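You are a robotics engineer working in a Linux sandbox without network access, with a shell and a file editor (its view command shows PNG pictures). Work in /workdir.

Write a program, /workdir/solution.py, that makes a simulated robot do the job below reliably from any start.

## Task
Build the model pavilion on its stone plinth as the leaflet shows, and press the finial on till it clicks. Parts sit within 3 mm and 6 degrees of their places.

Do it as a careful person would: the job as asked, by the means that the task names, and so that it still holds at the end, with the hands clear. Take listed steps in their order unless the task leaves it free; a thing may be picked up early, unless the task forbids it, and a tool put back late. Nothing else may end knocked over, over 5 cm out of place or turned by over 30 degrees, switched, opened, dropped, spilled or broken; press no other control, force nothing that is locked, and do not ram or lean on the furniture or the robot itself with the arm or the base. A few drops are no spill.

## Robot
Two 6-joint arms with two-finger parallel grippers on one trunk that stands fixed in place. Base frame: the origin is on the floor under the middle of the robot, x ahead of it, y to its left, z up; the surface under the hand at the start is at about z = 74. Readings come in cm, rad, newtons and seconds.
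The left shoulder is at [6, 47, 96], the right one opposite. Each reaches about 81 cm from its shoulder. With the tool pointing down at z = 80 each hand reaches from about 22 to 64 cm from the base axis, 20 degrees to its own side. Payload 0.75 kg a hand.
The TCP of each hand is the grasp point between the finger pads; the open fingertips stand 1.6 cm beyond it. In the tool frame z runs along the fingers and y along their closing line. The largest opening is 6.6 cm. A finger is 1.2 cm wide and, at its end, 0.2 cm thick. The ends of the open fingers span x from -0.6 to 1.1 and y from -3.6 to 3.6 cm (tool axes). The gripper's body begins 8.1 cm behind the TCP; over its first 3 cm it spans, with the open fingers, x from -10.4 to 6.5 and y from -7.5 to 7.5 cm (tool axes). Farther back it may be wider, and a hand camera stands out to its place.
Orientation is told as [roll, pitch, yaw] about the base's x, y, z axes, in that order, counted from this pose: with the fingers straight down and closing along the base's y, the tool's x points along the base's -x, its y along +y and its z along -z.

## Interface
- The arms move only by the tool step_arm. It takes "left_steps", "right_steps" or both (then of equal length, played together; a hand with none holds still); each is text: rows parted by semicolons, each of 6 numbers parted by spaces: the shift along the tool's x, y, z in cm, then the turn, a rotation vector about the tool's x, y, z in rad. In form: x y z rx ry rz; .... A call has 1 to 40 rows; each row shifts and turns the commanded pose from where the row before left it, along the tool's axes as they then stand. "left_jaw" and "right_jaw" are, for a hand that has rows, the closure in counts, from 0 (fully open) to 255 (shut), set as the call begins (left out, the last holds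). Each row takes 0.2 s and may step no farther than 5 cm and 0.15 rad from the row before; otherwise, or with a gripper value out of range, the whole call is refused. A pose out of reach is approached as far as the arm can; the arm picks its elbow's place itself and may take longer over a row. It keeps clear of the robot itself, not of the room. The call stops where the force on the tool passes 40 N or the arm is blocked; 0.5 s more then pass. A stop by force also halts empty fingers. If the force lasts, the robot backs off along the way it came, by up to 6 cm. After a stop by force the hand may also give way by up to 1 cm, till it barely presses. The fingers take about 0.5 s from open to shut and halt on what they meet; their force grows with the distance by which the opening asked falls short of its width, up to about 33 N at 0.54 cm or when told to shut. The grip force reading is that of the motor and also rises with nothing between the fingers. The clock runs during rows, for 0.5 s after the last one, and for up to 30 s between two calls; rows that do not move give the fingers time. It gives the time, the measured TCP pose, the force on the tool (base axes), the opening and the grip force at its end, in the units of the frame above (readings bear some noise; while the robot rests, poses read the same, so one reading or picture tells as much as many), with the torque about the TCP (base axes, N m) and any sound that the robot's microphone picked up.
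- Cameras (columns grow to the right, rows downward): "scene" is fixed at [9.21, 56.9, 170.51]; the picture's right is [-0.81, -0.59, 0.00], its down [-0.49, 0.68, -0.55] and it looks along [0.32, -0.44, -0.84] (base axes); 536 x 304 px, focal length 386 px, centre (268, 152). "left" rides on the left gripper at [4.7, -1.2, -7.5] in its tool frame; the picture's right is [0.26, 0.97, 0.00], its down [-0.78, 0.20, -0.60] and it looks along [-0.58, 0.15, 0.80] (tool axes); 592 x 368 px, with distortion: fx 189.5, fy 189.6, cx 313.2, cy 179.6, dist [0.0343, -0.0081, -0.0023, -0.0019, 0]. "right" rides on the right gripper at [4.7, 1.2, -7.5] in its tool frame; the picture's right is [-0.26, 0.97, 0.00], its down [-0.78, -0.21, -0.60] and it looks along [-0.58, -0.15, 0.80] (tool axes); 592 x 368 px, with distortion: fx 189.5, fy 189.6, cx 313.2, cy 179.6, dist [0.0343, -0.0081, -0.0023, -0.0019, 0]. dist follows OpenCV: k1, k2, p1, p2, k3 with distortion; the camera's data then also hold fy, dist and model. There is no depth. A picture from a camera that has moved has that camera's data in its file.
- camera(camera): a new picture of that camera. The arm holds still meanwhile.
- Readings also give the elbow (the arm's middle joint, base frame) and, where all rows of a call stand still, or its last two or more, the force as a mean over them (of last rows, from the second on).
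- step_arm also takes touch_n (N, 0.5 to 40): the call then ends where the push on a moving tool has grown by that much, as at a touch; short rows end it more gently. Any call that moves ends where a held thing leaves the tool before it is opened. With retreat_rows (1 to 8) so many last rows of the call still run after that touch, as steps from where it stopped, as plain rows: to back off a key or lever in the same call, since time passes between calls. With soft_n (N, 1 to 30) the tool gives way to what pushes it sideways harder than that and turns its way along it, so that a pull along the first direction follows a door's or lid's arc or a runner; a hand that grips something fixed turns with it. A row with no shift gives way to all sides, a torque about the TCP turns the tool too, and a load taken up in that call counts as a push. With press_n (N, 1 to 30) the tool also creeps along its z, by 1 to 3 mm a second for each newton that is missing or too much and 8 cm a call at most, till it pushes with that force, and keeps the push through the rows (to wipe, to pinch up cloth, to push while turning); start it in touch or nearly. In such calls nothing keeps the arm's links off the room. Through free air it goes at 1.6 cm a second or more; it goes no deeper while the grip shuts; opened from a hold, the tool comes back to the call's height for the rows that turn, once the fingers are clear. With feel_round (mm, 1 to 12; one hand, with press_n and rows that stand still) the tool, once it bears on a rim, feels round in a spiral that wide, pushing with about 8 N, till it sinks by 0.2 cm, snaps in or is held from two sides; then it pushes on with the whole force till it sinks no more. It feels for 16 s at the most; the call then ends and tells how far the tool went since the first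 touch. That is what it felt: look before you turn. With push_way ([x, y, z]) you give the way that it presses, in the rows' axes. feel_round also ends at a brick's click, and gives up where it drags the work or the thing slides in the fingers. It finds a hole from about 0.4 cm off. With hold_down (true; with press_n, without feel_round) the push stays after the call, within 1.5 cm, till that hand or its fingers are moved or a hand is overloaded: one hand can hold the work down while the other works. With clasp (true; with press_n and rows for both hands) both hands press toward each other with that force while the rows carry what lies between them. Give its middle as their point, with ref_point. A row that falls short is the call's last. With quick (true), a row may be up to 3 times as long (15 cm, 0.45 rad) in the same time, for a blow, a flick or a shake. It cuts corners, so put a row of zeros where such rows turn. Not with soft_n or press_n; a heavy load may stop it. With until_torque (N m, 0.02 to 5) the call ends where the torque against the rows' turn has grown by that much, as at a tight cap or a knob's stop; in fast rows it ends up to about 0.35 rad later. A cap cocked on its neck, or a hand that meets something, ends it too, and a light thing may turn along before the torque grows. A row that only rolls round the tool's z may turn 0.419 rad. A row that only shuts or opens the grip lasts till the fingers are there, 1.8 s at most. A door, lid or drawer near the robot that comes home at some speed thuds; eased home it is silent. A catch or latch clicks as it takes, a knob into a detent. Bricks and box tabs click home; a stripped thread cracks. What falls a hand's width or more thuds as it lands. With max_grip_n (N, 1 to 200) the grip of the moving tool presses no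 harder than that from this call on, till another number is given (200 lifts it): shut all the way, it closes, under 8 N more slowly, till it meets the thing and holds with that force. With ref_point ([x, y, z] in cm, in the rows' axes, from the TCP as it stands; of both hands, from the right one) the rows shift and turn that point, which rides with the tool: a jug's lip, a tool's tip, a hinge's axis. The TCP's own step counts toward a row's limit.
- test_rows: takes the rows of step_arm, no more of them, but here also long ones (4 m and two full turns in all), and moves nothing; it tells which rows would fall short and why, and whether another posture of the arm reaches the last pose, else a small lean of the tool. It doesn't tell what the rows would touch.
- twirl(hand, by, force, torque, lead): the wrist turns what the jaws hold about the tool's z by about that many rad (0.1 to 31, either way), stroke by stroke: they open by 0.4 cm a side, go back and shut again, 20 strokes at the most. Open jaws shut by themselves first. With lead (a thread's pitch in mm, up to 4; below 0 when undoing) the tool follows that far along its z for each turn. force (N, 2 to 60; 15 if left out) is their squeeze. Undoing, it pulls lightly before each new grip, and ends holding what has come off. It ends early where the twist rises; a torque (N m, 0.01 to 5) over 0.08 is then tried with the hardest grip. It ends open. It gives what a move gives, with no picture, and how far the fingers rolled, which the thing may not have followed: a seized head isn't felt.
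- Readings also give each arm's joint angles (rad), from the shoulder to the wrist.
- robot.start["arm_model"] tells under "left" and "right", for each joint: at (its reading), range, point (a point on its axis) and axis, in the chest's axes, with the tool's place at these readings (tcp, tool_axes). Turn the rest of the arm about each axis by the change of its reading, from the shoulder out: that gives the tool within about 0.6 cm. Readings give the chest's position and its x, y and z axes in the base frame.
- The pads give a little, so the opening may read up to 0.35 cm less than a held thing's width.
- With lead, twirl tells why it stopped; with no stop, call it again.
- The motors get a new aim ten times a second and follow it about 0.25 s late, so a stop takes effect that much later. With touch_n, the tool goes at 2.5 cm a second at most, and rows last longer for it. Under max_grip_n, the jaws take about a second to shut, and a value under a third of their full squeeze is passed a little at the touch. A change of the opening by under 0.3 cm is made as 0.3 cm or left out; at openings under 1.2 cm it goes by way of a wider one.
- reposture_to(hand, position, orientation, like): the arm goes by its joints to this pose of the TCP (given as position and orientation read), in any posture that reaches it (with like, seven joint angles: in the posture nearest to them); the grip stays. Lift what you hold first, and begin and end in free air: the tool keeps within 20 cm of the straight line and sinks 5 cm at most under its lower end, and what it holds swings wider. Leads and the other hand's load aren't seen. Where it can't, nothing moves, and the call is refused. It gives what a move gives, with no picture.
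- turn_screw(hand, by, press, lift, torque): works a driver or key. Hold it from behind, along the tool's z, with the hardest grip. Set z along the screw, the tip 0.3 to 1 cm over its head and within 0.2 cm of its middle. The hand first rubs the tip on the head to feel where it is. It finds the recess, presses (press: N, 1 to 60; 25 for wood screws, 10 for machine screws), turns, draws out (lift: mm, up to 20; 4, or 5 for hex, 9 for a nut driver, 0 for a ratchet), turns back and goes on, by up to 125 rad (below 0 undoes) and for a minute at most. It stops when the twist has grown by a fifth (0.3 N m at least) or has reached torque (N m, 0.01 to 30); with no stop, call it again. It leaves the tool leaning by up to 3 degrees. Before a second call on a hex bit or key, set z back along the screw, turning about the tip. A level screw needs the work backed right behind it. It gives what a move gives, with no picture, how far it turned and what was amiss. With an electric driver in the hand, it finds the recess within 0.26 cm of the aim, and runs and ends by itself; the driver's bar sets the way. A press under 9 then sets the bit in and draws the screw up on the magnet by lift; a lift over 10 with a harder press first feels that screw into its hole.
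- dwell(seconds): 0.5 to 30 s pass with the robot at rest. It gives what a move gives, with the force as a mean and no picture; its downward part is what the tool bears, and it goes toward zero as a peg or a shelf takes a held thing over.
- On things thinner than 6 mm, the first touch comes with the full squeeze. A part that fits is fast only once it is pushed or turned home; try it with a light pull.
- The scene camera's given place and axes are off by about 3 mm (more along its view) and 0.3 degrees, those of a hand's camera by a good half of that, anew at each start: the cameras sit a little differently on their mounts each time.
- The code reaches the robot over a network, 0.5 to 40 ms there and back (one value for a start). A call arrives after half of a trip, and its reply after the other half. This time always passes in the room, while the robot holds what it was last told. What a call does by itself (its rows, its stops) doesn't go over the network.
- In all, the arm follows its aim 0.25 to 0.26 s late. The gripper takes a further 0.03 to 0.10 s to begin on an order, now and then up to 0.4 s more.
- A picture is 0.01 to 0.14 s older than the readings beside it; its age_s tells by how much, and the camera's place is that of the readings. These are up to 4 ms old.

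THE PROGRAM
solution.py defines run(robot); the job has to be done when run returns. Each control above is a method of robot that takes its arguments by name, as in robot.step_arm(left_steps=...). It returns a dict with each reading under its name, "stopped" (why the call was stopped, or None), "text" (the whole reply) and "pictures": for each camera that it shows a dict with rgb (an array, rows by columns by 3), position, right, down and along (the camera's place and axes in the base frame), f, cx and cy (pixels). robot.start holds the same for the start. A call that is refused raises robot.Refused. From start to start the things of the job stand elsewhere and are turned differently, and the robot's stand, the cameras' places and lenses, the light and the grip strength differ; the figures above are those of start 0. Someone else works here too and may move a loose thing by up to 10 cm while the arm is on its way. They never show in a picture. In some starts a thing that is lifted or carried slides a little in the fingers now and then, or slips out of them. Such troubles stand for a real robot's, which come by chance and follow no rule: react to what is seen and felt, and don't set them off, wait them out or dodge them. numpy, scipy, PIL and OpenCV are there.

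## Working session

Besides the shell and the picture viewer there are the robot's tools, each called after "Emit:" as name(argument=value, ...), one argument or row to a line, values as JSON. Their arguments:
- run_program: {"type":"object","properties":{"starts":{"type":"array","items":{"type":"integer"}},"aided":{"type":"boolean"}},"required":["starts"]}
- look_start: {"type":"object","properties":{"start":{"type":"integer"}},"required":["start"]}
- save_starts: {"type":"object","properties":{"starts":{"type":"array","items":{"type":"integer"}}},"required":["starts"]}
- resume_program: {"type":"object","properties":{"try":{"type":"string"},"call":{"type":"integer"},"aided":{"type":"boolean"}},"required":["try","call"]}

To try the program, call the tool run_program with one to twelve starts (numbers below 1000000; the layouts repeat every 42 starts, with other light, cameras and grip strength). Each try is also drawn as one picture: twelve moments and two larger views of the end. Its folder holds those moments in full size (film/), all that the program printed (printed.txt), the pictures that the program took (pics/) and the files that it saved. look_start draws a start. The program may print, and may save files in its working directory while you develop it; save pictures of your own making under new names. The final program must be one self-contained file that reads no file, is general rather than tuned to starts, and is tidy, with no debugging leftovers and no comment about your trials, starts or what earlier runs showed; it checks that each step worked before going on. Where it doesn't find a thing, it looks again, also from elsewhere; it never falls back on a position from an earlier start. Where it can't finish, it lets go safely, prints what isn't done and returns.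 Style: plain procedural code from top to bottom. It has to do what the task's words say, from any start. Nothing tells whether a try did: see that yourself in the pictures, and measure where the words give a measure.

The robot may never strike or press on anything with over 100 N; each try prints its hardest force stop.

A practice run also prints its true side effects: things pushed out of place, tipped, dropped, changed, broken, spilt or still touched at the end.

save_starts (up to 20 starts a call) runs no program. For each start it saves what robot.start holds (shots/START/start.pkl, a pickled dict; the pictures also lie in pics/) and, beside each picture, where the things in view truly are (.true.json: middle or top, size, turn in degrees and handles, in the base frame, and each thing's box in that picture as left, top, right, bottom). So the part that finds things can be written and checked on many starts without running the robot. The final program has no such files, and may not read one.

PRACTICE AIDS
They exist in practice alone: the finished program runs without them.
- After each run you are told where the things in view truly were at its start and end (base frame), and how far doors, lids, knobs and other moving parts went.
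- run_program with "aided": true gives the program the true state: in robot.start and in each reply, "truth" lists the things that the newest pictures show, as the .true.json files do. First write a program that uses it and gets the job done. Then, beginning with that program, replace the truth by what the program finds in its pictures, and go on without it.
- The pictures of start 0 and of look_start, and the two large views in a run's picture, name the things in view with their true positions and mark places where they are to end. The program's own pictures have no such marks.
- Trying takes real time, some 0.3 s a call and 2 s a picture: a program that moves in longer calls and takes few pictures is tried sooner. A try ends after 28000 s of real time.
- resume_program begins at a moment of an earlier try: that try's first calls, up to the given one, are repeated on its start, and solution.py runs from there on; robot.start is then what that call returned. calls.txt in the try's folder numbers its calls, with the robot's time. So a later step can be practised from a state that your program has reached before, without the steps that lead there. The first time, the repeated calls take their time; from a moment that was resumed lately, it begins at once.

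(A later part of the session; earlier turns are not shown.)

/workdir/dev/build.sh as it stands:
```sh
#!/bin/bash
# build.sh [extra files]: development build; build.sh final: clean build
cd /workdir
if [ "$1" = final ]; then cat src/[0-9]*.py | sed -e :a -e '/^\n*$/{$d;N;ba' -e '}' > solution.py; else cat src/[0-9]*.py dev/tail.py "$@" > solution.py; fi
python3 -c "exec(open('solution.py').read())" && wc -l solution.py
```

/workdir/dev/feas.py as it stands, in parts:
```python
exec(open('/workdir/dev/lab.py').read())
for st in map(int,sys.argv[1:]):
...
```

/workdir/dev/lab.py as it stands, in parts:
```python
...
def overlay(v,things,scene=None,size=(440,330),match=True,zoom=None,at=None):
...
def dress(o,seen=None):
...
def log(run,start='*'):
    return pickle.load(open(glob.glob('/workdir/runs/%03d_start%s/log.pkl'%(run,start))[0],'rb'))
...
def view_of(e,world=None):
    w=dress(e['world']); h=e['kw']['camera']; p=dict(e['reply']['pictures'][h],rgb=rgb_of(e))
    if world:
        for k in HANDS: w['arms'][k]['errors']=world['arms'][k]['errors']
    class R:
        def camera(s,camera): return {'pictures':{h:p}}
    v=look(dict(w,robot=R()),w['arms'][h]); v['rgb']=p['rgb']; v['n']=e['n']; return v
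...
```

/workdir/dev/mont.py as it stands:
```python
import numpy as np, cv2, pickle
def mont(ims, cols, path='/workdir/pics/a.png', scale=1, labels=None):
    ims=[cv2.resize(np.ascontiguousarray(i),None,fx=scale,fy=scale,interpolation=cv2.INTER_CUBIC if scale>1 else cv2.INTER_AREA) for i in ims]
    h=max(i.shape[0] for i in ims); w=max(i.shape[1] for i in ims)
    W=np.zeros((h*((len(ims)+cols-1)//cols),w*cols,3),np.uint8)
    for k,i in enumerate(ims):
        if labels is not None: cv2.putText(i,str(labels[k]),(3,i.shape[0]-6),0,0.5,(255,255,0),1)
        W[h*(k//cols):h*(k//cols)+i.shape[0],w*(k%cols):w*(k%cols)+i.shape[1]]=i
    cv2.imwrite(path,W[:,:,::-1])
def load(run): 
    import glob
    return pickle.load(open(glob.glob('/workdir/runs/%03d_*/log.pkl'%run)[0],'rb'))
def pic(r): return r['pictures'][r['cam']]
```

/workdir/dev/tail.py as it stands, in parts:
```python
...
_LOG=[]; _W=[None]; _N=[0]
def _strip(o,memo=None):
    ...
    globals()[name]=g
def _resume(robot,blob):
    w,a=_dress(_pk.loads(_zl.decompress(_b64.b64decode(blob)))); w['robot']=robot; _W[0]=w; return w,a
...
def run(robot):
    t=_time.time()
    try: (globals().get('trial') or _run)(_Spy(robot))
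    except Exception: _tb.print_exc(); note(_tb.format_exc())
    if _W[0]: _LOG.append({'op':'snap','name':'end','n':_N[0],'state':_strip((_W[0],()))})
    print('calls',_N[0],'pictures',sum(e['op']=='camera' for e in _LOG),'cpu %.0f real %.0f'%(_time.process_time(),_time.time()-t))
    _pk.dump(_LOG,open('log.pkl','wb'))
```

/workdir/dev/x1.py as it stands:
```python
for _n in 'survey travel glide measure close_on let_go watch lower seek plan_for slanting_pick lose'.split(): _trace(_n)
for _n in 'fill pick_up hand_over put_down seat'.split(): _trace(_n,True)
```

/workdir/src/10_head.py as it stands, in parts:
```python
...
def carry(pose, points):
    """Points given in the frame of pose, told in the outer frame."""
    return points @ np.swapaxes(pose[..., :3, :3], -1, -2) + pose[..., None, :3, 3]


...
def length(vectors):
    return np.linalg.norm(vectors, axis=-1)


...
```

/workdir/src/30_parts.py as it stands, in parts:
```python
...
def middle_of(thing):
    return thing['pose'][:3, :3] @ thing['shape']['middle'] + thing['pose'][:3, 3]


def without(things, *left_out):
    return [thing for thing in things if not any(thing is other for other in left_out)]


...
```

```bash
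cd /workdir; dev/build.sh dev/x1.py; cat > dev/n.py <<'E'
import sys,pickle,glob,re
run,st=sys.argv[1:3]; a=int(sys.argv[3]) if len(sys.argv)>3 else 0; b=int(sys.argv[4]) if len(sys.argv)>4 else 10**9; pat=sys.argv[5] if len(sys.argv)>5 else '.'
L=pickle.load(open(glob.glob('/workdir/runs/%03d_start%s*/log.pkl'%(int(run),st) if st=='' else '/workdir/runs/%03d_start%s/log.pkl'%(int(run),st))[0],'rb'))
N=L[-1]['n']; a=a if a>=0 else N+a
for e in L:
    if a<=e['n']<=b:
        t=e['text'] if e['op']=='note' else 'STOP %s %s'%(e['reply'].get('stopped'),re.findall(r'.*(?:approached|sound|heard).*',e['reply']['text'])) if 'reply' in e and (e['reply'].get('stopped') or re.search('approached|sound|heard',e['reply']['text'])) else 'REFUSED '+e['op'] if 'kw' in e and 'reply' not in e else ''
        if t and (re.search(pat,t) or t[:4] in('STOP','REFU')): print(e['n'],re.sub(r'(\.\d\d)\d+',r'\1',re.sub(' +',' ',t)))
E
```

```text
1574 solution.py
```

Emit:
run_program(
  starts=[14,5,37],
  aided=true,
)

```text
start 14: the program ran to its end; ended at 181 s after 84 calls; force stops 0; side effects: pv table is still touched; picture: runs/020_start14/film.png
truly, at the start (base frame, cm): stone plinth middle [39.3, -9.1, 75.2], turned 55.0 degrees; pavilion column middle [32.5, 28.8, 80.2], turned -86.0 degrees; pavilion column middle [32.9, 23.2, 80.2], turned -86.0 degrees; pavilion column middle [26.9, 28.4, 80.2], turned -86.0 degrees; pavilion column middle [27.3, 22.8, 80.2], turned -86.0 degrees; pavilion railing middle [30.5, 17.8, 77.1], turned 4.0 degrees; pavilion railing middle [30.8, 13.3, 77.1], turned 4.0 degrees; pavilion railing middle [31.2, 8.8, 77.1], turned 4.0 degrees; model table middle [61.7, 19.3, 75.9], turned 143.0 degrees; pavilion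 beam middle [36.2, 38.4, 74.7], turned -43.0 degrees; pavilion beam middle [39.9, 13.7, 74.7], turned -96.0 degrees; pavilion beam middle [46.4, 22.1, 74.7], turned -108.0 degrees; pavilion beam middle [55.6, 19.7, 74.7], turned -84.0 degrees; large pavilion roof middle [44.9, -33.4, 76.6], turned -88.0 degrees; pavilion lantern middle [22.8, -44.3, 75.9], turned 4.0 degrees; small pavilion roof middle [24.5, -34.1, 76.7], turned -79.0 degrees
truly, at the end (base frame, cm): stone plinth middle [39.3, -9.1, 75.2], turned 55.0 degrees; pavilion column middle [32.5, 28.8, 80.2], turned -86.0 degrees; pavilion column middle [32.9, 23.2, 80.2], turned -86.0 degrees; pavilion column middle [26.9, 28.4, 80.2], turned -86.0 degrees; pavilion column middle [27.3, 22.8, 80.2], turned -86.0 degrees; pavilion railing middle [30.5, 17.8, 77.1], turned 4.0 degrees; pavilion railing middle [30.8, 13.3, 77.1], turned 4.0 degrees; pavilion railing middle [31.2, 8.8, 77.1], turned 4.0 degrees; model table middle [38.4, -8.6, 80.0], turned 31.0 degrees; pavilion beam middle [36.2, 38.4, 74.7], turned -43.0 degrees; pavilion beam middle [39.9, 13.7, 74.7], turned -96.0 degrees; pavilion beam middle [46.4, 22.1, 74.7], turned -108.0 degrees; pavilion beam middle [55.6, 19.7, 74.7], turned -84.0 degrees; large pavilion roof middle [44.9, -33.4, 76.6], turned -88.0 degrees; pavilion lantern middle [22.8, -44.3, 75.9], turned 4.0 degrees; small pavilion roof middle [24.5, -34.1, 76.7], turned -79.0 degrees
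Traceback (most recent call last):
  File "solution.py", line 1568, in run
    try: (globals().get('trial') or _run)(_Spy(robot))
         ~~~~~~~~~~~~~~~~~~~~~~~~~~~~~~~~^^^^^^^^^^^^^
  File "solution.py", line 1502, in run
    build(world)
    ~~~~~^^^^^^^
  File "solution.py", line 1493, in build
    if not fill(world, *open_places(world)[0]):
           ~~~~^^^^^^^^^^^^^^^^^^^^^^^^^^^^^^^
  File "solution.py", line 1561, in g
    n=_N[0]; t=_time.process_time(); r=f(*a,**k); note('%s[%d]'%(name,n),*[b for b in map(_brief,a) if len(b)>1 and name!='measure'],'->',_brief(r),'%.1fs'%(_time.process_time()-t)); return r
                                       ~^^^^^^^^
  File "solution.py", line 1452, in fill
    raise RuntimeError
RuntimeError
calls 84 pictures 23 cpu 42 real 165

start 5: the program ran to its end; ended at 186 s after 82 calls; force stops 0; side effects: pv table is still touched; picture: runs/020_start5/film.png
truly, at the start (base frame, cm): 
truly, at the end (base frame, cm): 
Traceback (most recent call last):
  File "solution.py", line 1568, in run
    try: (globals().get('trial') or _run)(_Spy(robot))
         ~~~~~~~~~~~~~~~~~~~~~~~~~~~~~~~~^^^^^^^^^^^^^
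  File "solution.py", line 1502, in run
    build(world)
    ~~~~~^^^^^^^
  File "solution.py", line 1493, in build
    if not fill(world, *open_places(world)[0]):
           ~~~~^^^^^^^^^^^^^^^^^^^^^^^^^^^^^^^
  File "solution.py", line 1561, in g
    n=_N[0]; t=_time.process_time(); r=f(*a,**k); note('%s[%d]'%(name,n),*[b for b in map(_brief,a) if len(b)>1 and name!='measure'],'->',_brief(r),'%.1fs'%(_time.process_time()-t)); return r
                                       ~^^^^^^^^
  File "solution.py", line 1452, in fill
    raise RuntimeError
RuntimeError
calls 82 pictures 23 cpu 40 real 164

start 37: the program ran to its end; ended at 245 s after 115 calls; force stops 0; side effects: none; picture: runs/020_start37/film.png
truly, at the start (base frame, cm): 
truly, at the end (base frame, cm): 
left: 16
calls 115 pictures 35 cpu 48 real 204
```

```bash
cd /workdir; sed -i 's/except Exception: _tb.print_exc(); note(_tb.format_exc())/except Exception as x: print(repr(x),_tb.extract_tb(x.__traceback__)[-1][1:3]); note(" < ".join("%s:%d"%(f.name,f.lineno) for f in _tb.extract_tb(x.__traceback__)[::-1]),repr(x))/' dev/tail.py; python3 dev/n.py 20 14 44; python3 dev/n.py 20 37 44 80
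cat > dev/show.py <<'E'
"""show.py run start n... [kind] : overlays of the state after the fit that followed pictures n"""
exec(open('/workdir/dev/lab.py').read())
ims=[]; lab=[]; size=(360,270); cols=4; full=False; pre=False; kind=None; raw=False
for a in sys.argv[1:]:
    if ':' in a: L=log(*map(int,a.split(':'))); continue
    if a in('full','zoom'): full=a=='full'; continue
    if a in('pre','post'): pre=a=='pre'; continue
    if a=='raw': raw=not raw; continue
    if a=='big': size=(592,368); cols=2; continue
    if not a.isdigit(): kind=a.replace('_',' ') if a!='any' else None; continue
    k=[i for i,e in enumerate(L) if e['op']=='camera' and e['n']>=int(a)][0]; e=L[k]; v=view_of(e); w=e['world']
    m=[x for x in L[k:] if x['op']=='fit']
    part=None
    if m and m[0]['n']-e['n']<2:
        w2=dress(m[0]['world']); part=w['things'][m[0]['part']]
        if not pre: v=view_of(dict(e,world=w2)); w=w2; part=w['things'][m[0]['part']]
    if kind or not part:
        part=min([t for t in w['things'] if kind in(None,t['kind'])],key=lambda t:length(middle_of(t)-carry(v['pose'],np.array([[0,-3,10.]]))[0]))
    th=[part]+[t for t in without(w['things'],part) if full or length(middle_of(t)-middle_of(part))<t['shape']['radius']+4]
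    if full: im=overlay(v,[] if raw else th,w['things'],size,zoom=size[0]/592,at=carry(v['pose'],np.array([[-.9,.2,10.]])))
    else: im=overlay(v,[] if raw else th,w['things'],size,at=carry(part['pose'],part['shape']['points'])[:,None].repeat(2,1).reshape(-1,3)-np.tile([[0,0,0],[0,0,2.]],(len(part['shape']['points']),1)))
    ims.append(im); lab.append('%d %s'%(e['n'],v['hand'][0]))
mont(ims,min(cols,len(ims)),labels=lab)
E
python3 - <<'E'
s=open('/workdir/dev/tail.py').read()
s=s.replace("def _resume(","""_measure=measure
def measure(world,arms,groups,*a):
    r=_measure(world,arms,groups,*a); _LOG.append({'op':'fit','n':_N[0],'world':_strip(world),'part':([i for i,t in enumerate(world['things']) if t is groups[0][0][0]]+[0])[0]}); return r
def _resume(""")
open('/workdir/dev/tail.py','w').write(s)
E
python3 dev/show.py 20:14 table big full 46 83 84 20:37 46
```

```text
46 travel[44] right [ 1.45 0.88 0.78 -0.78 2.01 0.74] 6.60 -> True 0.3s
49 travel[47] right [ 1.4 -0.05 2.36 -1.34 0.6 2.41] 6.60 -> True 0.3s
52 travel[50] right [ 0. -0.35 1.75 0. 1.45 0. ] -> True 0.2s
54 travel[52] left [-1.51 0.86 0.83 0.85 1.25 -1.8 ] 6.60 -> True 0.3s
57 travel[55] left [-1.07 0.15 1.91 0.03 0.7 -1.4 ] 6.60 -> True 0.2s
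60 travel[58] left [-0.52 0.59 1.33 -0.76 1.14 0.48] 6.60 -> True 0.2s
63 travel[61] left [-0.94 0.19 2.27 -2.53 0.51 1.66] 6.60 -> True 0.2s
66 travel[64] left [-0.8 0.92 0.54 -0.14 1.73 2.59] 6.60 -> True 0.2s
67 survey[0] -> True 38.2s
67 plan_for[67] [1] -> plan(0.27 left table@[61.3 19.5 74. ]) 0.3s
69 travel[67] left [-0.67 0.75 1.34 0.76 0.76 -1.45] 6.60 -> True 0.4s
70 measure[69] -> [0.97] 0.1s
72 glide[70] left 0.30 5.40 -> True 0.0s
74 glide[72] left 0.17 -> True 0.0s
75 close_on[70] left table@[61.5 19.6 74. ] 5.40 -> True 0.0s
76 glide[75] left -> True 0.0s
77 glide[76] left -> True 0.0s
77 pick_up[67] plan(0.27 left table@[61. 19.9 76.5]) -> True 0.5s
77  move_on 0.26 inf inf
79 travel[77] left [-0.92 0.86 1.12 -0.64 0.72 1.08] -> True 0.5s
80 glide[79] left -> True 0.0s
82 travel[80] right [0.4 0.55 1.81 0.82 0.96 0.07] 6.60 -> True 0.2s
82 watch[80] left -> True 1.3s
84 measure[82] -> [0. 0.93] 0.3s
84 seat[77] left -> False 2.0s
84 Traceback (most recent call last):
 File "solution.py", line 1568, in run
 try: (globals().get('trial') or _run)(_Spy(robot))
 ~~~~~~~~~~~~~~~~~~~~~~~~~~~~~~~~^^^^^^^^^^^^^
 File "solution.py", line 1502, in run
 build(world)
 ~~~~~^^^^^^^
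 File "solution.py", line 1493, in build
 if not fill(world, *open_places(world)[0]):
 ~~~~^^^^^^^^^^^^^^^^^^^^^^^^^^^^^^^
 File "solution.py", line 1561, in g
 n=_N[0]; t=_time.process_time(); r=f(*a,**k); note('%s[%d]'%(name,n),*[b for b in map(_brief,a) if len(b)>1 and name!='measure'],'->',_brief(r),'%.1fs'%(_time.process_time()-t)); return r
 ~^^^^^^^^
 File "solution.py", line 1452, in fill
 raise RuntimeError
RuntimeError

46 travel[44] right [ 1.6 0.83 0.99 -0.69 1.75 1.96] 6.60 -> True 0.3s
49 travel[47] right [ 1.65 -0.16 2.49 -1.32 0.67 2.47] 6.60 -> True 0.3s
52 travel[50] right [ 0. -0.35 1.75 0. 1.45 0. ] -> True 0.3s
54 travel[52] left [-0.71 0.82 0.76 -0.74 1.54 -2.7 ] 6.60 -> True 0.3s
57 travel[55] left [-1.2 0.01 2.09 0.03 0.66 -1.41] 6.60 -> True 0.3s
60 travel[58] left [-1.67 0.84 0.84 0.8 1.6 0.06] 6.60 -> True 0.2s
63 travel[61] left [-1.04 0.08 2.44 -2.56 0.56 1.71] 6.60 -> True 0.3s
66 travel[64] left [-0.9 0.65 1.03 -0.14 1.5 2.64] 6.60 -> True 0.3s
67 survey[0] -> True 36.5s
67 plan_for[67] [1] -> plan(0.17 left table@[44.4 10.6 74. ]) 0.4s
69 travel[67] left [-0.92 0.59 1.51 0.43 0.92 -1.39] 6.60 -> True 0.4s
70 measure[69] -> [0.] 0.1s
70 lose[70] table@[44. 11.9 74. ] -> None 0.0s
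70 pick_up[67] plan(0.17 left table@[44. 11.9 74. ]) -> False 0.4s
72 travel[70] left [-0.19 0.88 1.2 -0.82 1.52 -2.68] 6.60 -> True 0.3s
75 travel[73] left [ 0.06 0.61 2.28 -1.73 1.49 1.66] 6.60 -> True 0.4s
79 travel[76] left [-1.37 0.93 1.1 0.99 1.77 2.64] 6.60 -> True 0.4sTraceback (most recent call last):
  File "/workdir/dev/show.py", line 18, in <module>
    part=min([t for t in w['things'] if kind in(None,t['kind'])],key=lambda t:length(middle_of(t)-carry(v['pose'],np.array([[0,-3,10.]]))[0]))
ValueError: min() iterable argument is empty
```

View /workdir/pics/a.png

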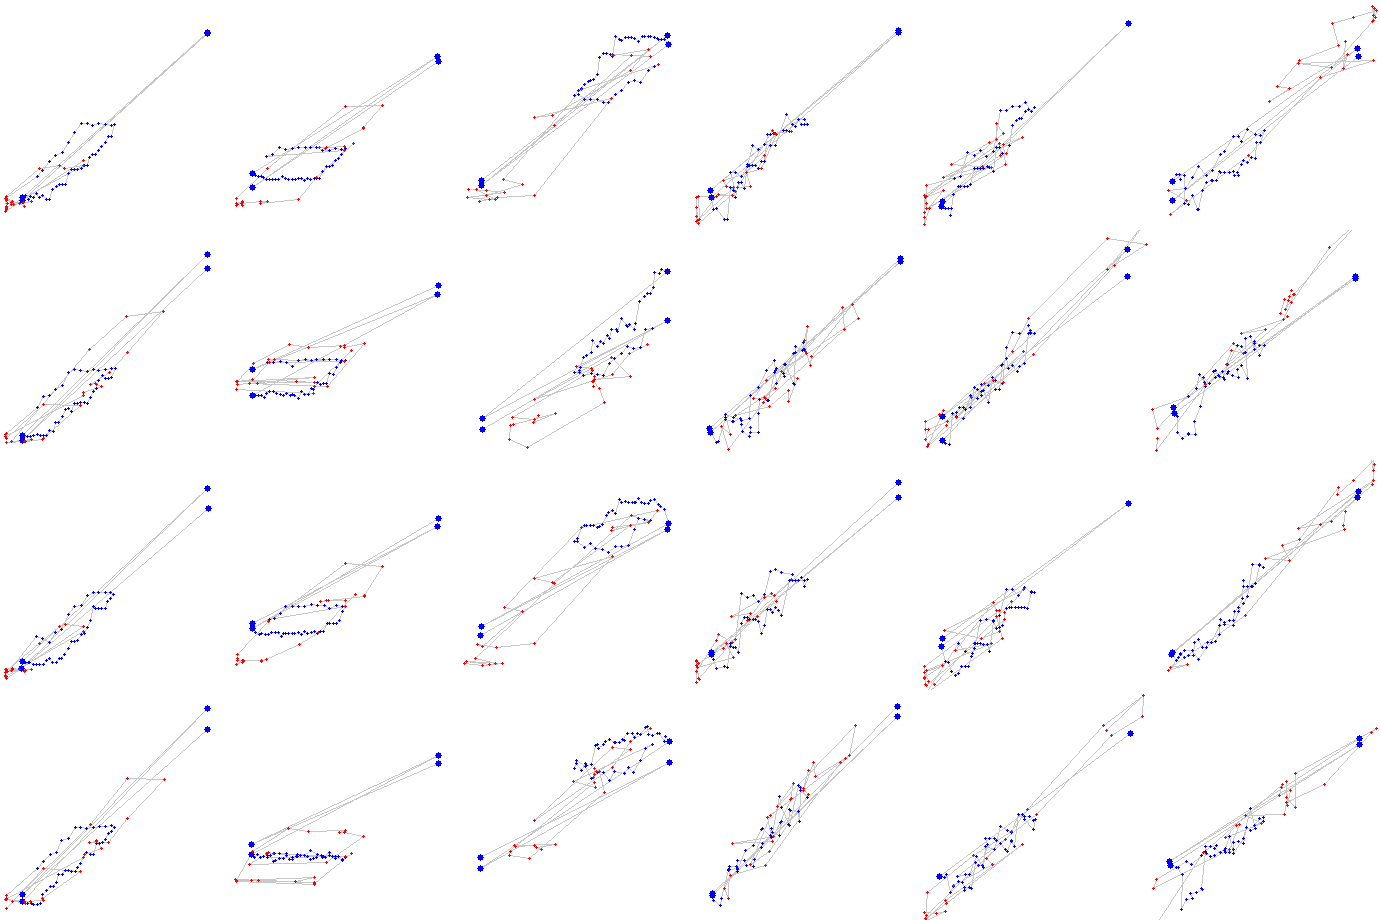

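```bash
cd /workdir; echo "if os.path.exists('/workdir/pics/a.png'): os.remove('/workdir/pics/a.png')" >> dev/lab.py; python3 dev/show.py 20:14 table big full 70 83 84 20:37 70
```

```text
(no output)
```

View /workdir/pics/a.png

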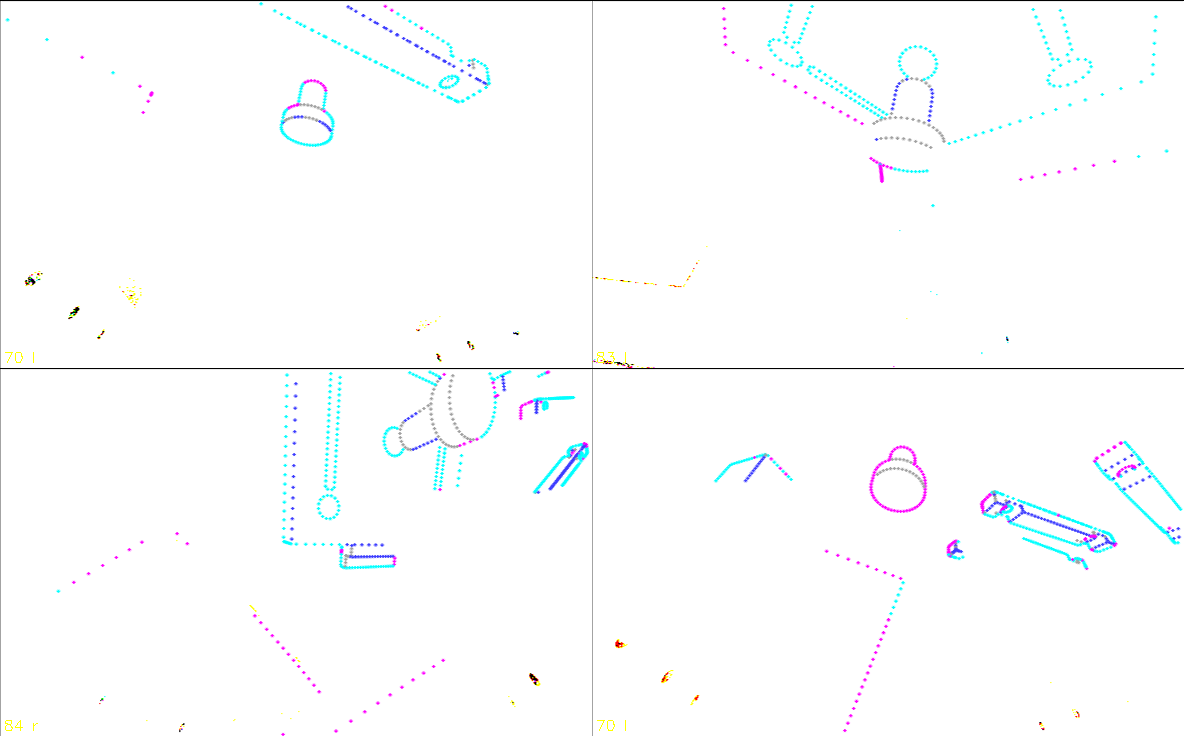

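```bash
cd /workdir && ls . src dev && wc -l src/* && cat src/10_head.py src/20_solids.py src/30_parts.py
```

```text
.:
dev
pics
runs
shots
solution.py
src
start0

dev:
X14.pkl
a.txt
base0.py
build.sh
cal0.py
cal1.py
cal2.py
cal7.pkl
col.py
e1.py
e2.py
e3.py
e4.py
e5.py
ed.py
exp_common.py
feas.py
fing.py
lab.py
lay11.pkl
lay14.pkl
lay22.pkl
lay3.pkl
lay31.pkl
lay35.pkl
lay38.pkl
layouts.pkl
m1.py
m2.py
meas0.py
mk.py
mont.py
n.py
plinths.pkl
plot.py
show.py
showf.py
stats1.py
sv0.pkl
sv100.pkl
sv11.pkl
sv12.pkl
sv14.pkl
sv15.pkl
sv16.pkl
sv2.pkl
sv22.pkl
sv3.pkl
sv31.pkl
sv35.pkl
sv38.pkl
sv4.pkl
sv6.pkl
sv8.pkl
sv9.pkl
t.py
t2.py
tail.py
x1.py
x2.py

src:
10_head.py
20_solids.py
30_parts.py
40_vision.py
50_motion.py
60_search.py
70_grasps.py
75_handling.py
80_steps.py
90_run.py
  141 src/10_head.py
   96 src/20_solids.py
  131 src/30_parts.py
  214 src/40_vision.py
  205 src/50_motion.py
  249 src/60_search.py
  134 src/70_grasps.py
   98 src/75_handling.py
  200 src/80_steps.py
   36 src/90_run.py
 1504 total
"""Builds the model pavilion on its plinth with two arms and their hand cameras.

Each arm is first calibrated against the plinth. Every part is then found by its colour and shape,
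measured by fitting its edges in the pictures, gripped so that its place can be reached (by way of
the other hand if need be), measured again over its place, lowered in and checked.
Lengths are in cm, angles in rad, and poses are 4 x 4 matrices in the base frame.
"""
import functools
import itertools

import cv2
import numpy as np
from scipy.optimize import least_squares
from scipy.spatial import ConvexHull
from scipy.spatial.distance import cdist
from scipy.spatial.transform import Rotation

HANDS = ('left', 'right')
OTHER = {'left': 'right', 'right': 'left'}
SIDE = {'left': 1, 'right': -1}
TABLE_Z = 74.0
WIDE_OPEN = 6.6
X, Y, Z = np.eye(3)
QUARTER = np.pi / 2


# ---------------------------------------------------------------- poses

def shift(position):
    """The pose, or stack of poses, that shifts by position."""
    position = np.asarray(position, float)
    pose = np.tile(np.eye(4), position.shape[:-1] + (1, 1))
    pose[..., :3, 3] = position
    return pose


def spin(axis, angle):
    """The pose, or stack of poses, that turns about axis by angle."""
    cross = np.zeros((4, 4))
    cross[[2, 0, 1], [1, 2, 0]] = axis
    cross = cross - cross.T
    angle = np.asarray(angle, float)[..., None, None]
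    return np.eye(4) + np.sin(angle) * cross + (1 - np.cos(angle)) * (cross @ cross)


def inverse(pose):
    return np.linalg.inv(pose)


def carry(pose, points):
    """Points given in the frame of pose, told in the outer frame."""
    return points @ np.swapaxes(pose[..., :3, :3], -1, -2) + pose[..., None, :3, 3]


def nudged(pose, step):
    """The pose shifted by step[:3] and turned about its own origin by step[3:]."""
    moved = pose.copy()
    moved[:3, :3] = Rotation.from_rotvec(step[3:]).as_matrix() @ pose[:3, :3]
    moved[:3, 3] += step[:3]
    return moved


def difference(goal, pose):
    """The step that nudges pose into goal."""
    turn = Rotation.from_matrix(goal[:3, :3] @ pose[:3, :3].T).as_rotvec()
    return np.r_[goal[:3, 3] - pose[:3, 3], turn]


def yaw_of(pose):
    return np.arctan2(pose[1, 0], pose[0, 0])


def length(vectors):
    return np.linalg.norm(vectors, axis=-1)


def unit(vectors):
    return vectors / np.maximum(length(vectors), 1e-9)[..., None]


def ramp(values, low, high):
    return np.clip((values - low) / (high - low), 0, 1)


# ---------------------------------------------------------------- arm kinematics

SHOULDER = {'left': np.array([6.0, 47.0, 96.0]), 'right': np.array([6.0, -47.0, 96.0])}
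UPPER_ARM, FOREARM, HAND_LENGTH, ELBOW_OFFSET = 30.585, 30.0, 19.975, 0.19595
JOINT_SIGN = {'left': np.array([-1, 1, 1, -1, 1, -1]), 'right': np.ones(6)}
CAMERA_MOUNT = {'left': nudged(np.eye(4), [4.68, -1.26, -7.6, -0.5451, -0.4180, 1.2624]),
                'right': nudged(np.eye(4), [4.71, 1.26, -7.5, -0.4475, -0.5824, 1.7567])}


def forward(joints):
    """The tool's pose relative to the shoulder."""
    waist, shoulder, elbow, roll, pitch, twist = np.moveaxis(joints, -1, 0)
    return (spin(Z, waist) @ spin(Y, shoulder + ELBOW_OFFSET) @ shift(UPPER_ARM * Z)
            @ spin(Y, elbow - ELBOW_OFFSET) @ shift(FOREARM * Z)
            @ spin(Z, roll) @ spin(Y, pitch) @ spin(Z, twist) @ shift(HAND_LENGTH * Z))


def backward(tool):
    """Joint angles for a tool pose relative to the shoulder; the arm is straight where it is too short."""
    wrist = tool[..., :3, 3] - HAND_LENGTH * tool[..., :3, 2]
    cosine = (length(wrist) ** 2 - UPPER_ARM ** 2 - FOREARM ** 2) / (2 * UPPER_ARM * FOREARM)
    bend = np.arccos(np.clip(cosine, -1, 1))
    waist = np.arctan2(wrist[..., 1], wrist[..., 0])
    lean = (np.arctan2(length(wrist[..., :2]), wrist[..., 2])
            - np.arctan2(FOREARM * np.sin(bend), UPPER_ARM + FOREARM * np.cos(bend)))
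    rest = spin(Y, -lean - bend) @ spin(Z, -waist) @ tool
    return np.stack([waist, lean - ELBOW_OFFSET, bend + ELBOW_OFFSET,
                     np.arctan2(rest[..., 1, 2], rest[..., 0, 2]), np.arccos(np.clip(rest[..., 2, 2], -1, 1)),
                     np.arctan2(rest[..., 2, 1], -rest[..., 2, 0])], -1)


def shoulder_pose(hand, errors):
    return nudged(shift(SHOULDER[hand]), errors[12:])


def true_tool(hand, errors, joints):
    """The tool's true pose at these joint readings; errors holds those of joints, camera mount and base."""
    return shoulder_pose(hand, errors) @ forward(joints + errors[:6])


def camera_mount(hand, errors):
    return nudged(CAMERA_MOUNT[hand], errors[6:12])


def camera_pose(hand, errors, joints):
    return true_tool(hand, errors, joints) @ camera_mount(hand, errors)


def tool_pose(arm, joints=None):
    return arm['drift'] @ true_tool(arm['hand'], arm['errors'], arm['joints'] if joints is None else joints)


def joints_for(arm, tool):
    """The joint readings at which the tool truly has this pose."""
    return backward(inverse(arm['drift'] @ shoulder_pose(arm['hand'], arm['errors'])) @ tool) - arm['errors'][:6]


# ---------------------------------------------------------------- shapes

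COLOURS = ('red', 'green', 'yellow', 'stone', 'tan', 'gold', 'black')
CREASE, ROUND, RIM = range(3)


def square(half_x, half_y=None):
    return np.array([[1, 1], [-1, 1], [-1, -1], [1, -1]]) * [half_x, half_y or half_x]


def circle(radius, corners=24):
    angles = np.arange(corners) * 2 * np.pi / corners
    return radius * np.c_[np.cos(angles), np.sin(angles)]


def at_height(polygon, z):
    return np.c_[polygon, np.full(len(polygon), z)]


def edge_samples(start, end, face_a, face_b, sort, colour, rough):
    """Rows of: point, direction, the normals of both faces, sort, colour, and the model's roughness."""
    count = max(1, round(length(end - start) / max(0.3, length(end - start) / 24)))
    return [np.r_[start + (end - start) * (k + 0.5) / count, unit(end - start), face_a, face_b,
                  sort, COLOURS.index(colour), rough] for k in range(count)]


def solid(colour, points, rough=0.0):
    """The convex body around these points, with its faces and samples of its edges."""
    hull = ConvexHull(points)
    edges = []
    for a, (corners, neighbours) in enumerate(zip(hull.simplices, hull.neighbors)):
        for k, b in enumerate(neighbours):
            face_a, face_b = hull.equations[a, :3], hull.equations[b, :3]
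            if a < b and face_a @ face_b < 0.9999:
                start, end = points[np.delete(corners, k)]
                edges += edge_samples(start, end, face_a, face_b, ROUND if face_a @ face_b > 0.6 else CREASE,
                                      colour, rough)
    return {'colour': colour, 'points': points[hull.vertices], 'edges': np.array(edges),
            'faces': np.unique(hull.equations.round(6), axis=0)}


def prism(colour, polygon, bottom, top, rough=0.0):
    return solid(colour, np.r_[at_height(polygon, bottom), at_height(polygon, top)], rough)


def turned(colour, profile, rough=0.0):
    """A convex body of revolution from (height, radius) pairs."""
    return solid(colour, np.vstack([at_height(circle(radius), z) for z, radius in profile]), rough)


def rim(colour, polygon, z, facing=1):
    """Samples of the edge of an opening in a level face."""
    corners = at_height(polygon, z)
    return [row for start, end in zip(corners, np.roll(corners, -1, 0))
            for row in edge_samples(start, end, facing * Z, unit(np.cross(Z, end - start)), RIM, colour, 0.0)]


def body_gaps(body, points):
    """How far points lie outside a convex body, at least."""
    box = length(np.maximum(np.maximum(body['points'].min(0) - points, points - body['points'].max(0)), 0))
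    planes = (points @ body['faces'][:, :3].T + body['faces'][:, 3]).max(-1)
    return np.where(planes > 0, np.maximum(planes, box), planes)


def thinned(points, spacing):
    return points[np.unique((points / spacing).round(), axis=0, return_index=True)[1]]


def shape(solids, rims=(), edges=None):
    """A thing made of convex bodies, with the edges that show on its outside."""
    if edges is None:
        edges = np.vstack([body['edges'] for body in solids])
    for face, next_face in ((6, 9), (9, 6)):
        beside = edges[:, :3] + 0.02 * edges[:, face:face + 3] - 0.01 * edges[:, next_face:next_face + 3]
        edges = edges[np.min([body_gaps(body, beside) for body in solids], 0) >= 0]
    points = np.vstack([body['points'] for body in solids])
    middle = (points.min(0) + points.max(0)) / 2
    return {'solids': solids, 'edges': np.vstack([edges, *rims]), 'points': points, 'middle': middle,
            'radius': length(points - middle).max(),
            'probes': thinned(np.vstack([points] + [body['edges'][:, :3] for body in solids]), 1.2)}


def gaps(points, things, far=6.0):
    """How far points lie outside these things, up to far."""
    flat = points.reshape(-1, 3)
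    gap = (np.zeros(points.shape[:-1]) + far).ravel()
    squares = (flat ** 2).sum(1)
    for thing in things:
        middle = middle_of(thing)
        near = np.flatnonzero(squares - 2 * flat @ middle + middle @ middle < (gap + thing['shape']['radius']) ** 2)
        local = (flat[near] - thing['pose'][:3, 3]) @ thing['pose'][:3, :3]
        for body in thing['shape']['solids'] if len(near) else ():
            gap[near] = np.minimum(gap[near], body_gaps(body, local))
    return gap.reshape(points.shape[:-1])


# ---------------------------------------------------------------- the kit

BAY = 5.5
CORNERS = square(BAY)


def eaves(half, z, lift):
    """Samples of a roof's four eaves, which curve up toward the corners."""
    along = np.linspace(-1, 1, 25)
    line = np.c_[np.full(25, half), half * along, z + lift * np.abs(along) ** 3]
    return [edge_samples(start, end, Z, turn[:3, 0], RIM, 'yellow', 0.05)[0]
            for turn in spin(Z, QUARTER * np.arange(4))
            for start, end in zip(carry(turn, line), carry(turn, line[1:]))]


def slopes(sections):
    """A roof's slopes from (height, half width) pairs."""
    return [solid('yellow', np.r_[at_height(square(wide), low), at_height(square(narrow), high)])
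            for (low, wide), (high, narrow) in zip(sections, sections[1:])]


def roof(crown, sections, rims):
    edges = np.vstack([body['edges'] for body in crown])
    return shape(crown + slopes(sections), rims, edges[edges[:, 2] > sections[-1][0] + 0.3])


SHAPES = {
    'plinth': shape([prism('stone', square(8.2), 0, 2.4), prism('stone', square(2.8, 0.55) - [0, 8.75], 0, 1.6, 0.1),
                     prism('stone', square(2.8, 1.1) - [0, 9.3], 0, 0.8, 0.1)],
                    [rim('stone', opening, 2.4) for opening in
                     [circle(1.045), square(4.25, 0.35) + [0, BAY], square(0.35, 4.25) + [BAY, 0],
                      square(0.35, 4.25) - [BAY, 0], *(circle(0.845, 16) + corner for corner in CORNERS)]]),
    'leaflet': shape([solid('stone', np.r_[at_height(square(21.2, 0.4), 0),
                                           at_height(square(21.2, 0.4) + [0, 14.7], 25.7)], 0.5)]),
    'rack': shape([prism('tan', square(5.4, 12), 0, 1.8, 0.05)]),
    'table': shape([prism('stone', circle(1.0), 0, 2.9), prism('stone', circle(1.9), 2.9, 3.85)]),
    'railing': shape([prism('red', square(4.18, 0.3), 0, 4.2)]),
    'column': shape([prism('red', circle(0.8), 0, 10.2), turned('tan', [(10.2, 0.345), (11.34, 0.345), (11.5, 0.21)])]),
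    'beam': shape([prism('green', square(7.6, 0.8), 0, 0.7), prism('green', square(4.625, 0.8), 0, 1.4),
                   *(prism('green', square(0.6125, 0.8) + [x, 0], 0, 1.4) for x in (-6.9875, 6.9875))],
                  [rim('green', circle(0.436, 16) + [x, 0], z, facing)
                   for x in (-BAY, BAY) for z, facing in ((0.7, 1), (0, -1))]),
    'large roof': roof([prism('green', square(2.556), 3.6, 5.2)], [(0, 4.6), (1.23, 8.66), (2.2, 5.5), (3.9, 2.55)],
                       [rim('green', square(2.15), 5.2), eaves(8.66, 1.23, 0.84)]),
    'lantern': shape([prism('red', square(2.1), 0, 3.8)], [rim('red', square(1.78), 3.8)]),
    'small roof': roof([prism('green', circle(1.17), 3.0, 4.5), turned('tan', [(4.5, 0.34), (5.22, 0.34), (5.4, 0.21)])],
                       [(0, 1.7), (1.15, 5.085), (1.9, 3.0), (3.2, 1.0)], [eaves(5.085, 1.15, 0.51)]),
    'finial': shape([turned('gold', [(0, 0.88), (0.39, 1.145), (1.26, 1.145), (1.93, 0.47)]),
                     turned('gold', [(1.93, 0.47), (2.27, 0.665), (2.57, 0.665), (3.49, 0.05)])],
                    [rim('gold', circle(0.38, 12), 0, -1)]),
}
IN_RACK = ([('column', shift([x, y, 0.5])) for x in (-2.8, 2.8) for y in (4.0, 9.6)]
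           + [('railing', shift([0, y, 1.0])) for y in (-1.15, -5.65, -10.15)])
SHAPES['rackful'] = shape(SHAPES['rack']['solids'] + [solid('red', carry(place, SHAPES[kind]['solids'][0]['points']))
                                                      for kind, place in IN_RACK])


def make_thing(kind, pose):
    return {'kind': kind, 'shape': SHAPES[kind], 'pose': pose}


def middle_of(thing):
    return thing['pose'][:3, :3] @ thing['shape']['middle'] + thing['pose'][:3, 3]


def without(things, *left_out):
    return [thing for thing in things if not any(thing is other for other in left_out)]


def rests(kind, turns):
    """The poses in which a thing, turned in each of these ways, lies with its middle over the table's origin."""
    poses = np.array([turn @ shift(-SHAPES[kind]['middle']) for turn in turns])
    poses[:, 2, 3] += TABLE_Z - carry(poses, SHAPES[kind]['points'])[..., 2].min(1)
    return poses


UPRIGHT, ON_SIDE, OVERTURNED = spin(X, QUARTER * np.arange(3))
BEAM_ROLLS = shift(0.7 * Z) @ spin(X, QUARTER * np.arange(4)) @ shift(-0.7 * Z)


# ---------------------------------------------------------------- the hands

FINGER_SECTIONS = np.array([  # z, x from, x to, y from and y to, counted from the fingertip's inner edge
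    [1.6, -0.15, 0.87, 0.0, 0.2], [-4.2, -2.2, 2.2, 0.45, 2.2], [-5.0, -2.5, 3.0, 0.5, 2.4],
    [-6.2, -2.5, 3.0, 0.6, 2.5], [-8.0, -2.0, 2.0, 0.6, 2.5]])
FINGER = [np.array([[x, y, z] for z, *spans in pair for x in spans[:2] for y in spans[2:]])
          for pair in zip(FINGER_SECTIONS, FINGER_SECTIONS[1:])]
SHAPES['finger'] = shape([solid('black', corners) for corners in FINGER])
SHAPES['far finger'] = shape([solid('black', corners * [1, -1, 1]) for corners in FINGER])
SHAPES['palm'] = shape([prism('black', square(2.6, 7.5), -10.2, -7), prism('black', square(3.4), -23, -10),
                        prism('black', square(4, 2.3) - [7, 0], -13.6, -8.4),
                        prism('black', square(2, 2.5) + [4.5, 0], -11, -8)])
SHAPES['forearm'] = shape([prism('black', square(3.2), 0, FOREARM)])
SHAPES['room'] = shape([prism('black', square(120), 0, TABLE_Z), prism('black', square(20, 64) - [2.7, 0], 0, 84.5),
                        *(prism('black', circle(radius, 8) + place[:2], 84, top)
                          for place in SHOULDER.values() for radius, top in ((10.5, 88.5), (7, 100)))])
SHAPES['unseen'] = shape([prism('black', square(120), 0, TABLE_Z + 12)])
ROOM = make_thing('room', np.eye(4))
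PALM_BALLS = np.array([[x, y, -8.9, 2.6] for x in (-1, 1) for y in (-5.8, -2.9, 0, 2.9, 5.8)]
                      + [[x, y, z, radius] for x, z, radius in ((-8.4, -11, 3.3), (4.9, -8.8, 2.1)) for y in (-1, 1)]
                      + [[0, 0, z, 4.6] for z in (-13, -16.5, -20)] + [[-5, 0, -12, 2.2]])


def hand_balls(opening):
    """Rows of centre and radius, in the tool frame: balls that cover a hand, more amply toward the wrist."""
    balls = []
    for z in (1.48, 1.0, 0.3, -0.6, -1.6, -2.8, -4.2, -5.6):
        back, front, inner, outer = (np.interp(-z, -FINGER_SECTIONS[:, 0], span) for span in FINGER_SECTIONS.T[1:])
        radius = (outer - inner) / 2
        balls += [[x, side * (opening + inner + outer) / 2, z, radius + inner]
                  for x in np.linspace(back + radius, front - radius, 3) for side in (1, -1)]
    return np.r_[balls, PALM_BALLS]


def hand_things(tool, opening):
    return [make_thing('finger', tool @ shift(Y * opening / 2)), make_thing('far finger', tool @ shift(-Y * opening / 2)),
            make_thing('palm', tool)]


def elbow_pose(arm, joints):
    waist, shoulder, elbow = np.moveaxis(joints + arm['errors'][:6], -1, 0)[:3]
    return (shift(SHOULDER[arm['hand']]) @ spin(Z, waist) @ spin(Y, shoulder + ELBOW_OFFSET) @ shift(UPPER_ARM * Z)
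            @ spin(Y, elbow - ELBOW_OFFSET))


def arm_things(arm, joints=None):
    """An arm's hand and forearm, as things that are in the way."""
    joints = arm['joints'] if joints is None else joints
    return hand_things(tool_pose(arm, joints), arm['width']) + [make_thing('forearm', elbow_pose(arm, joints))]
```

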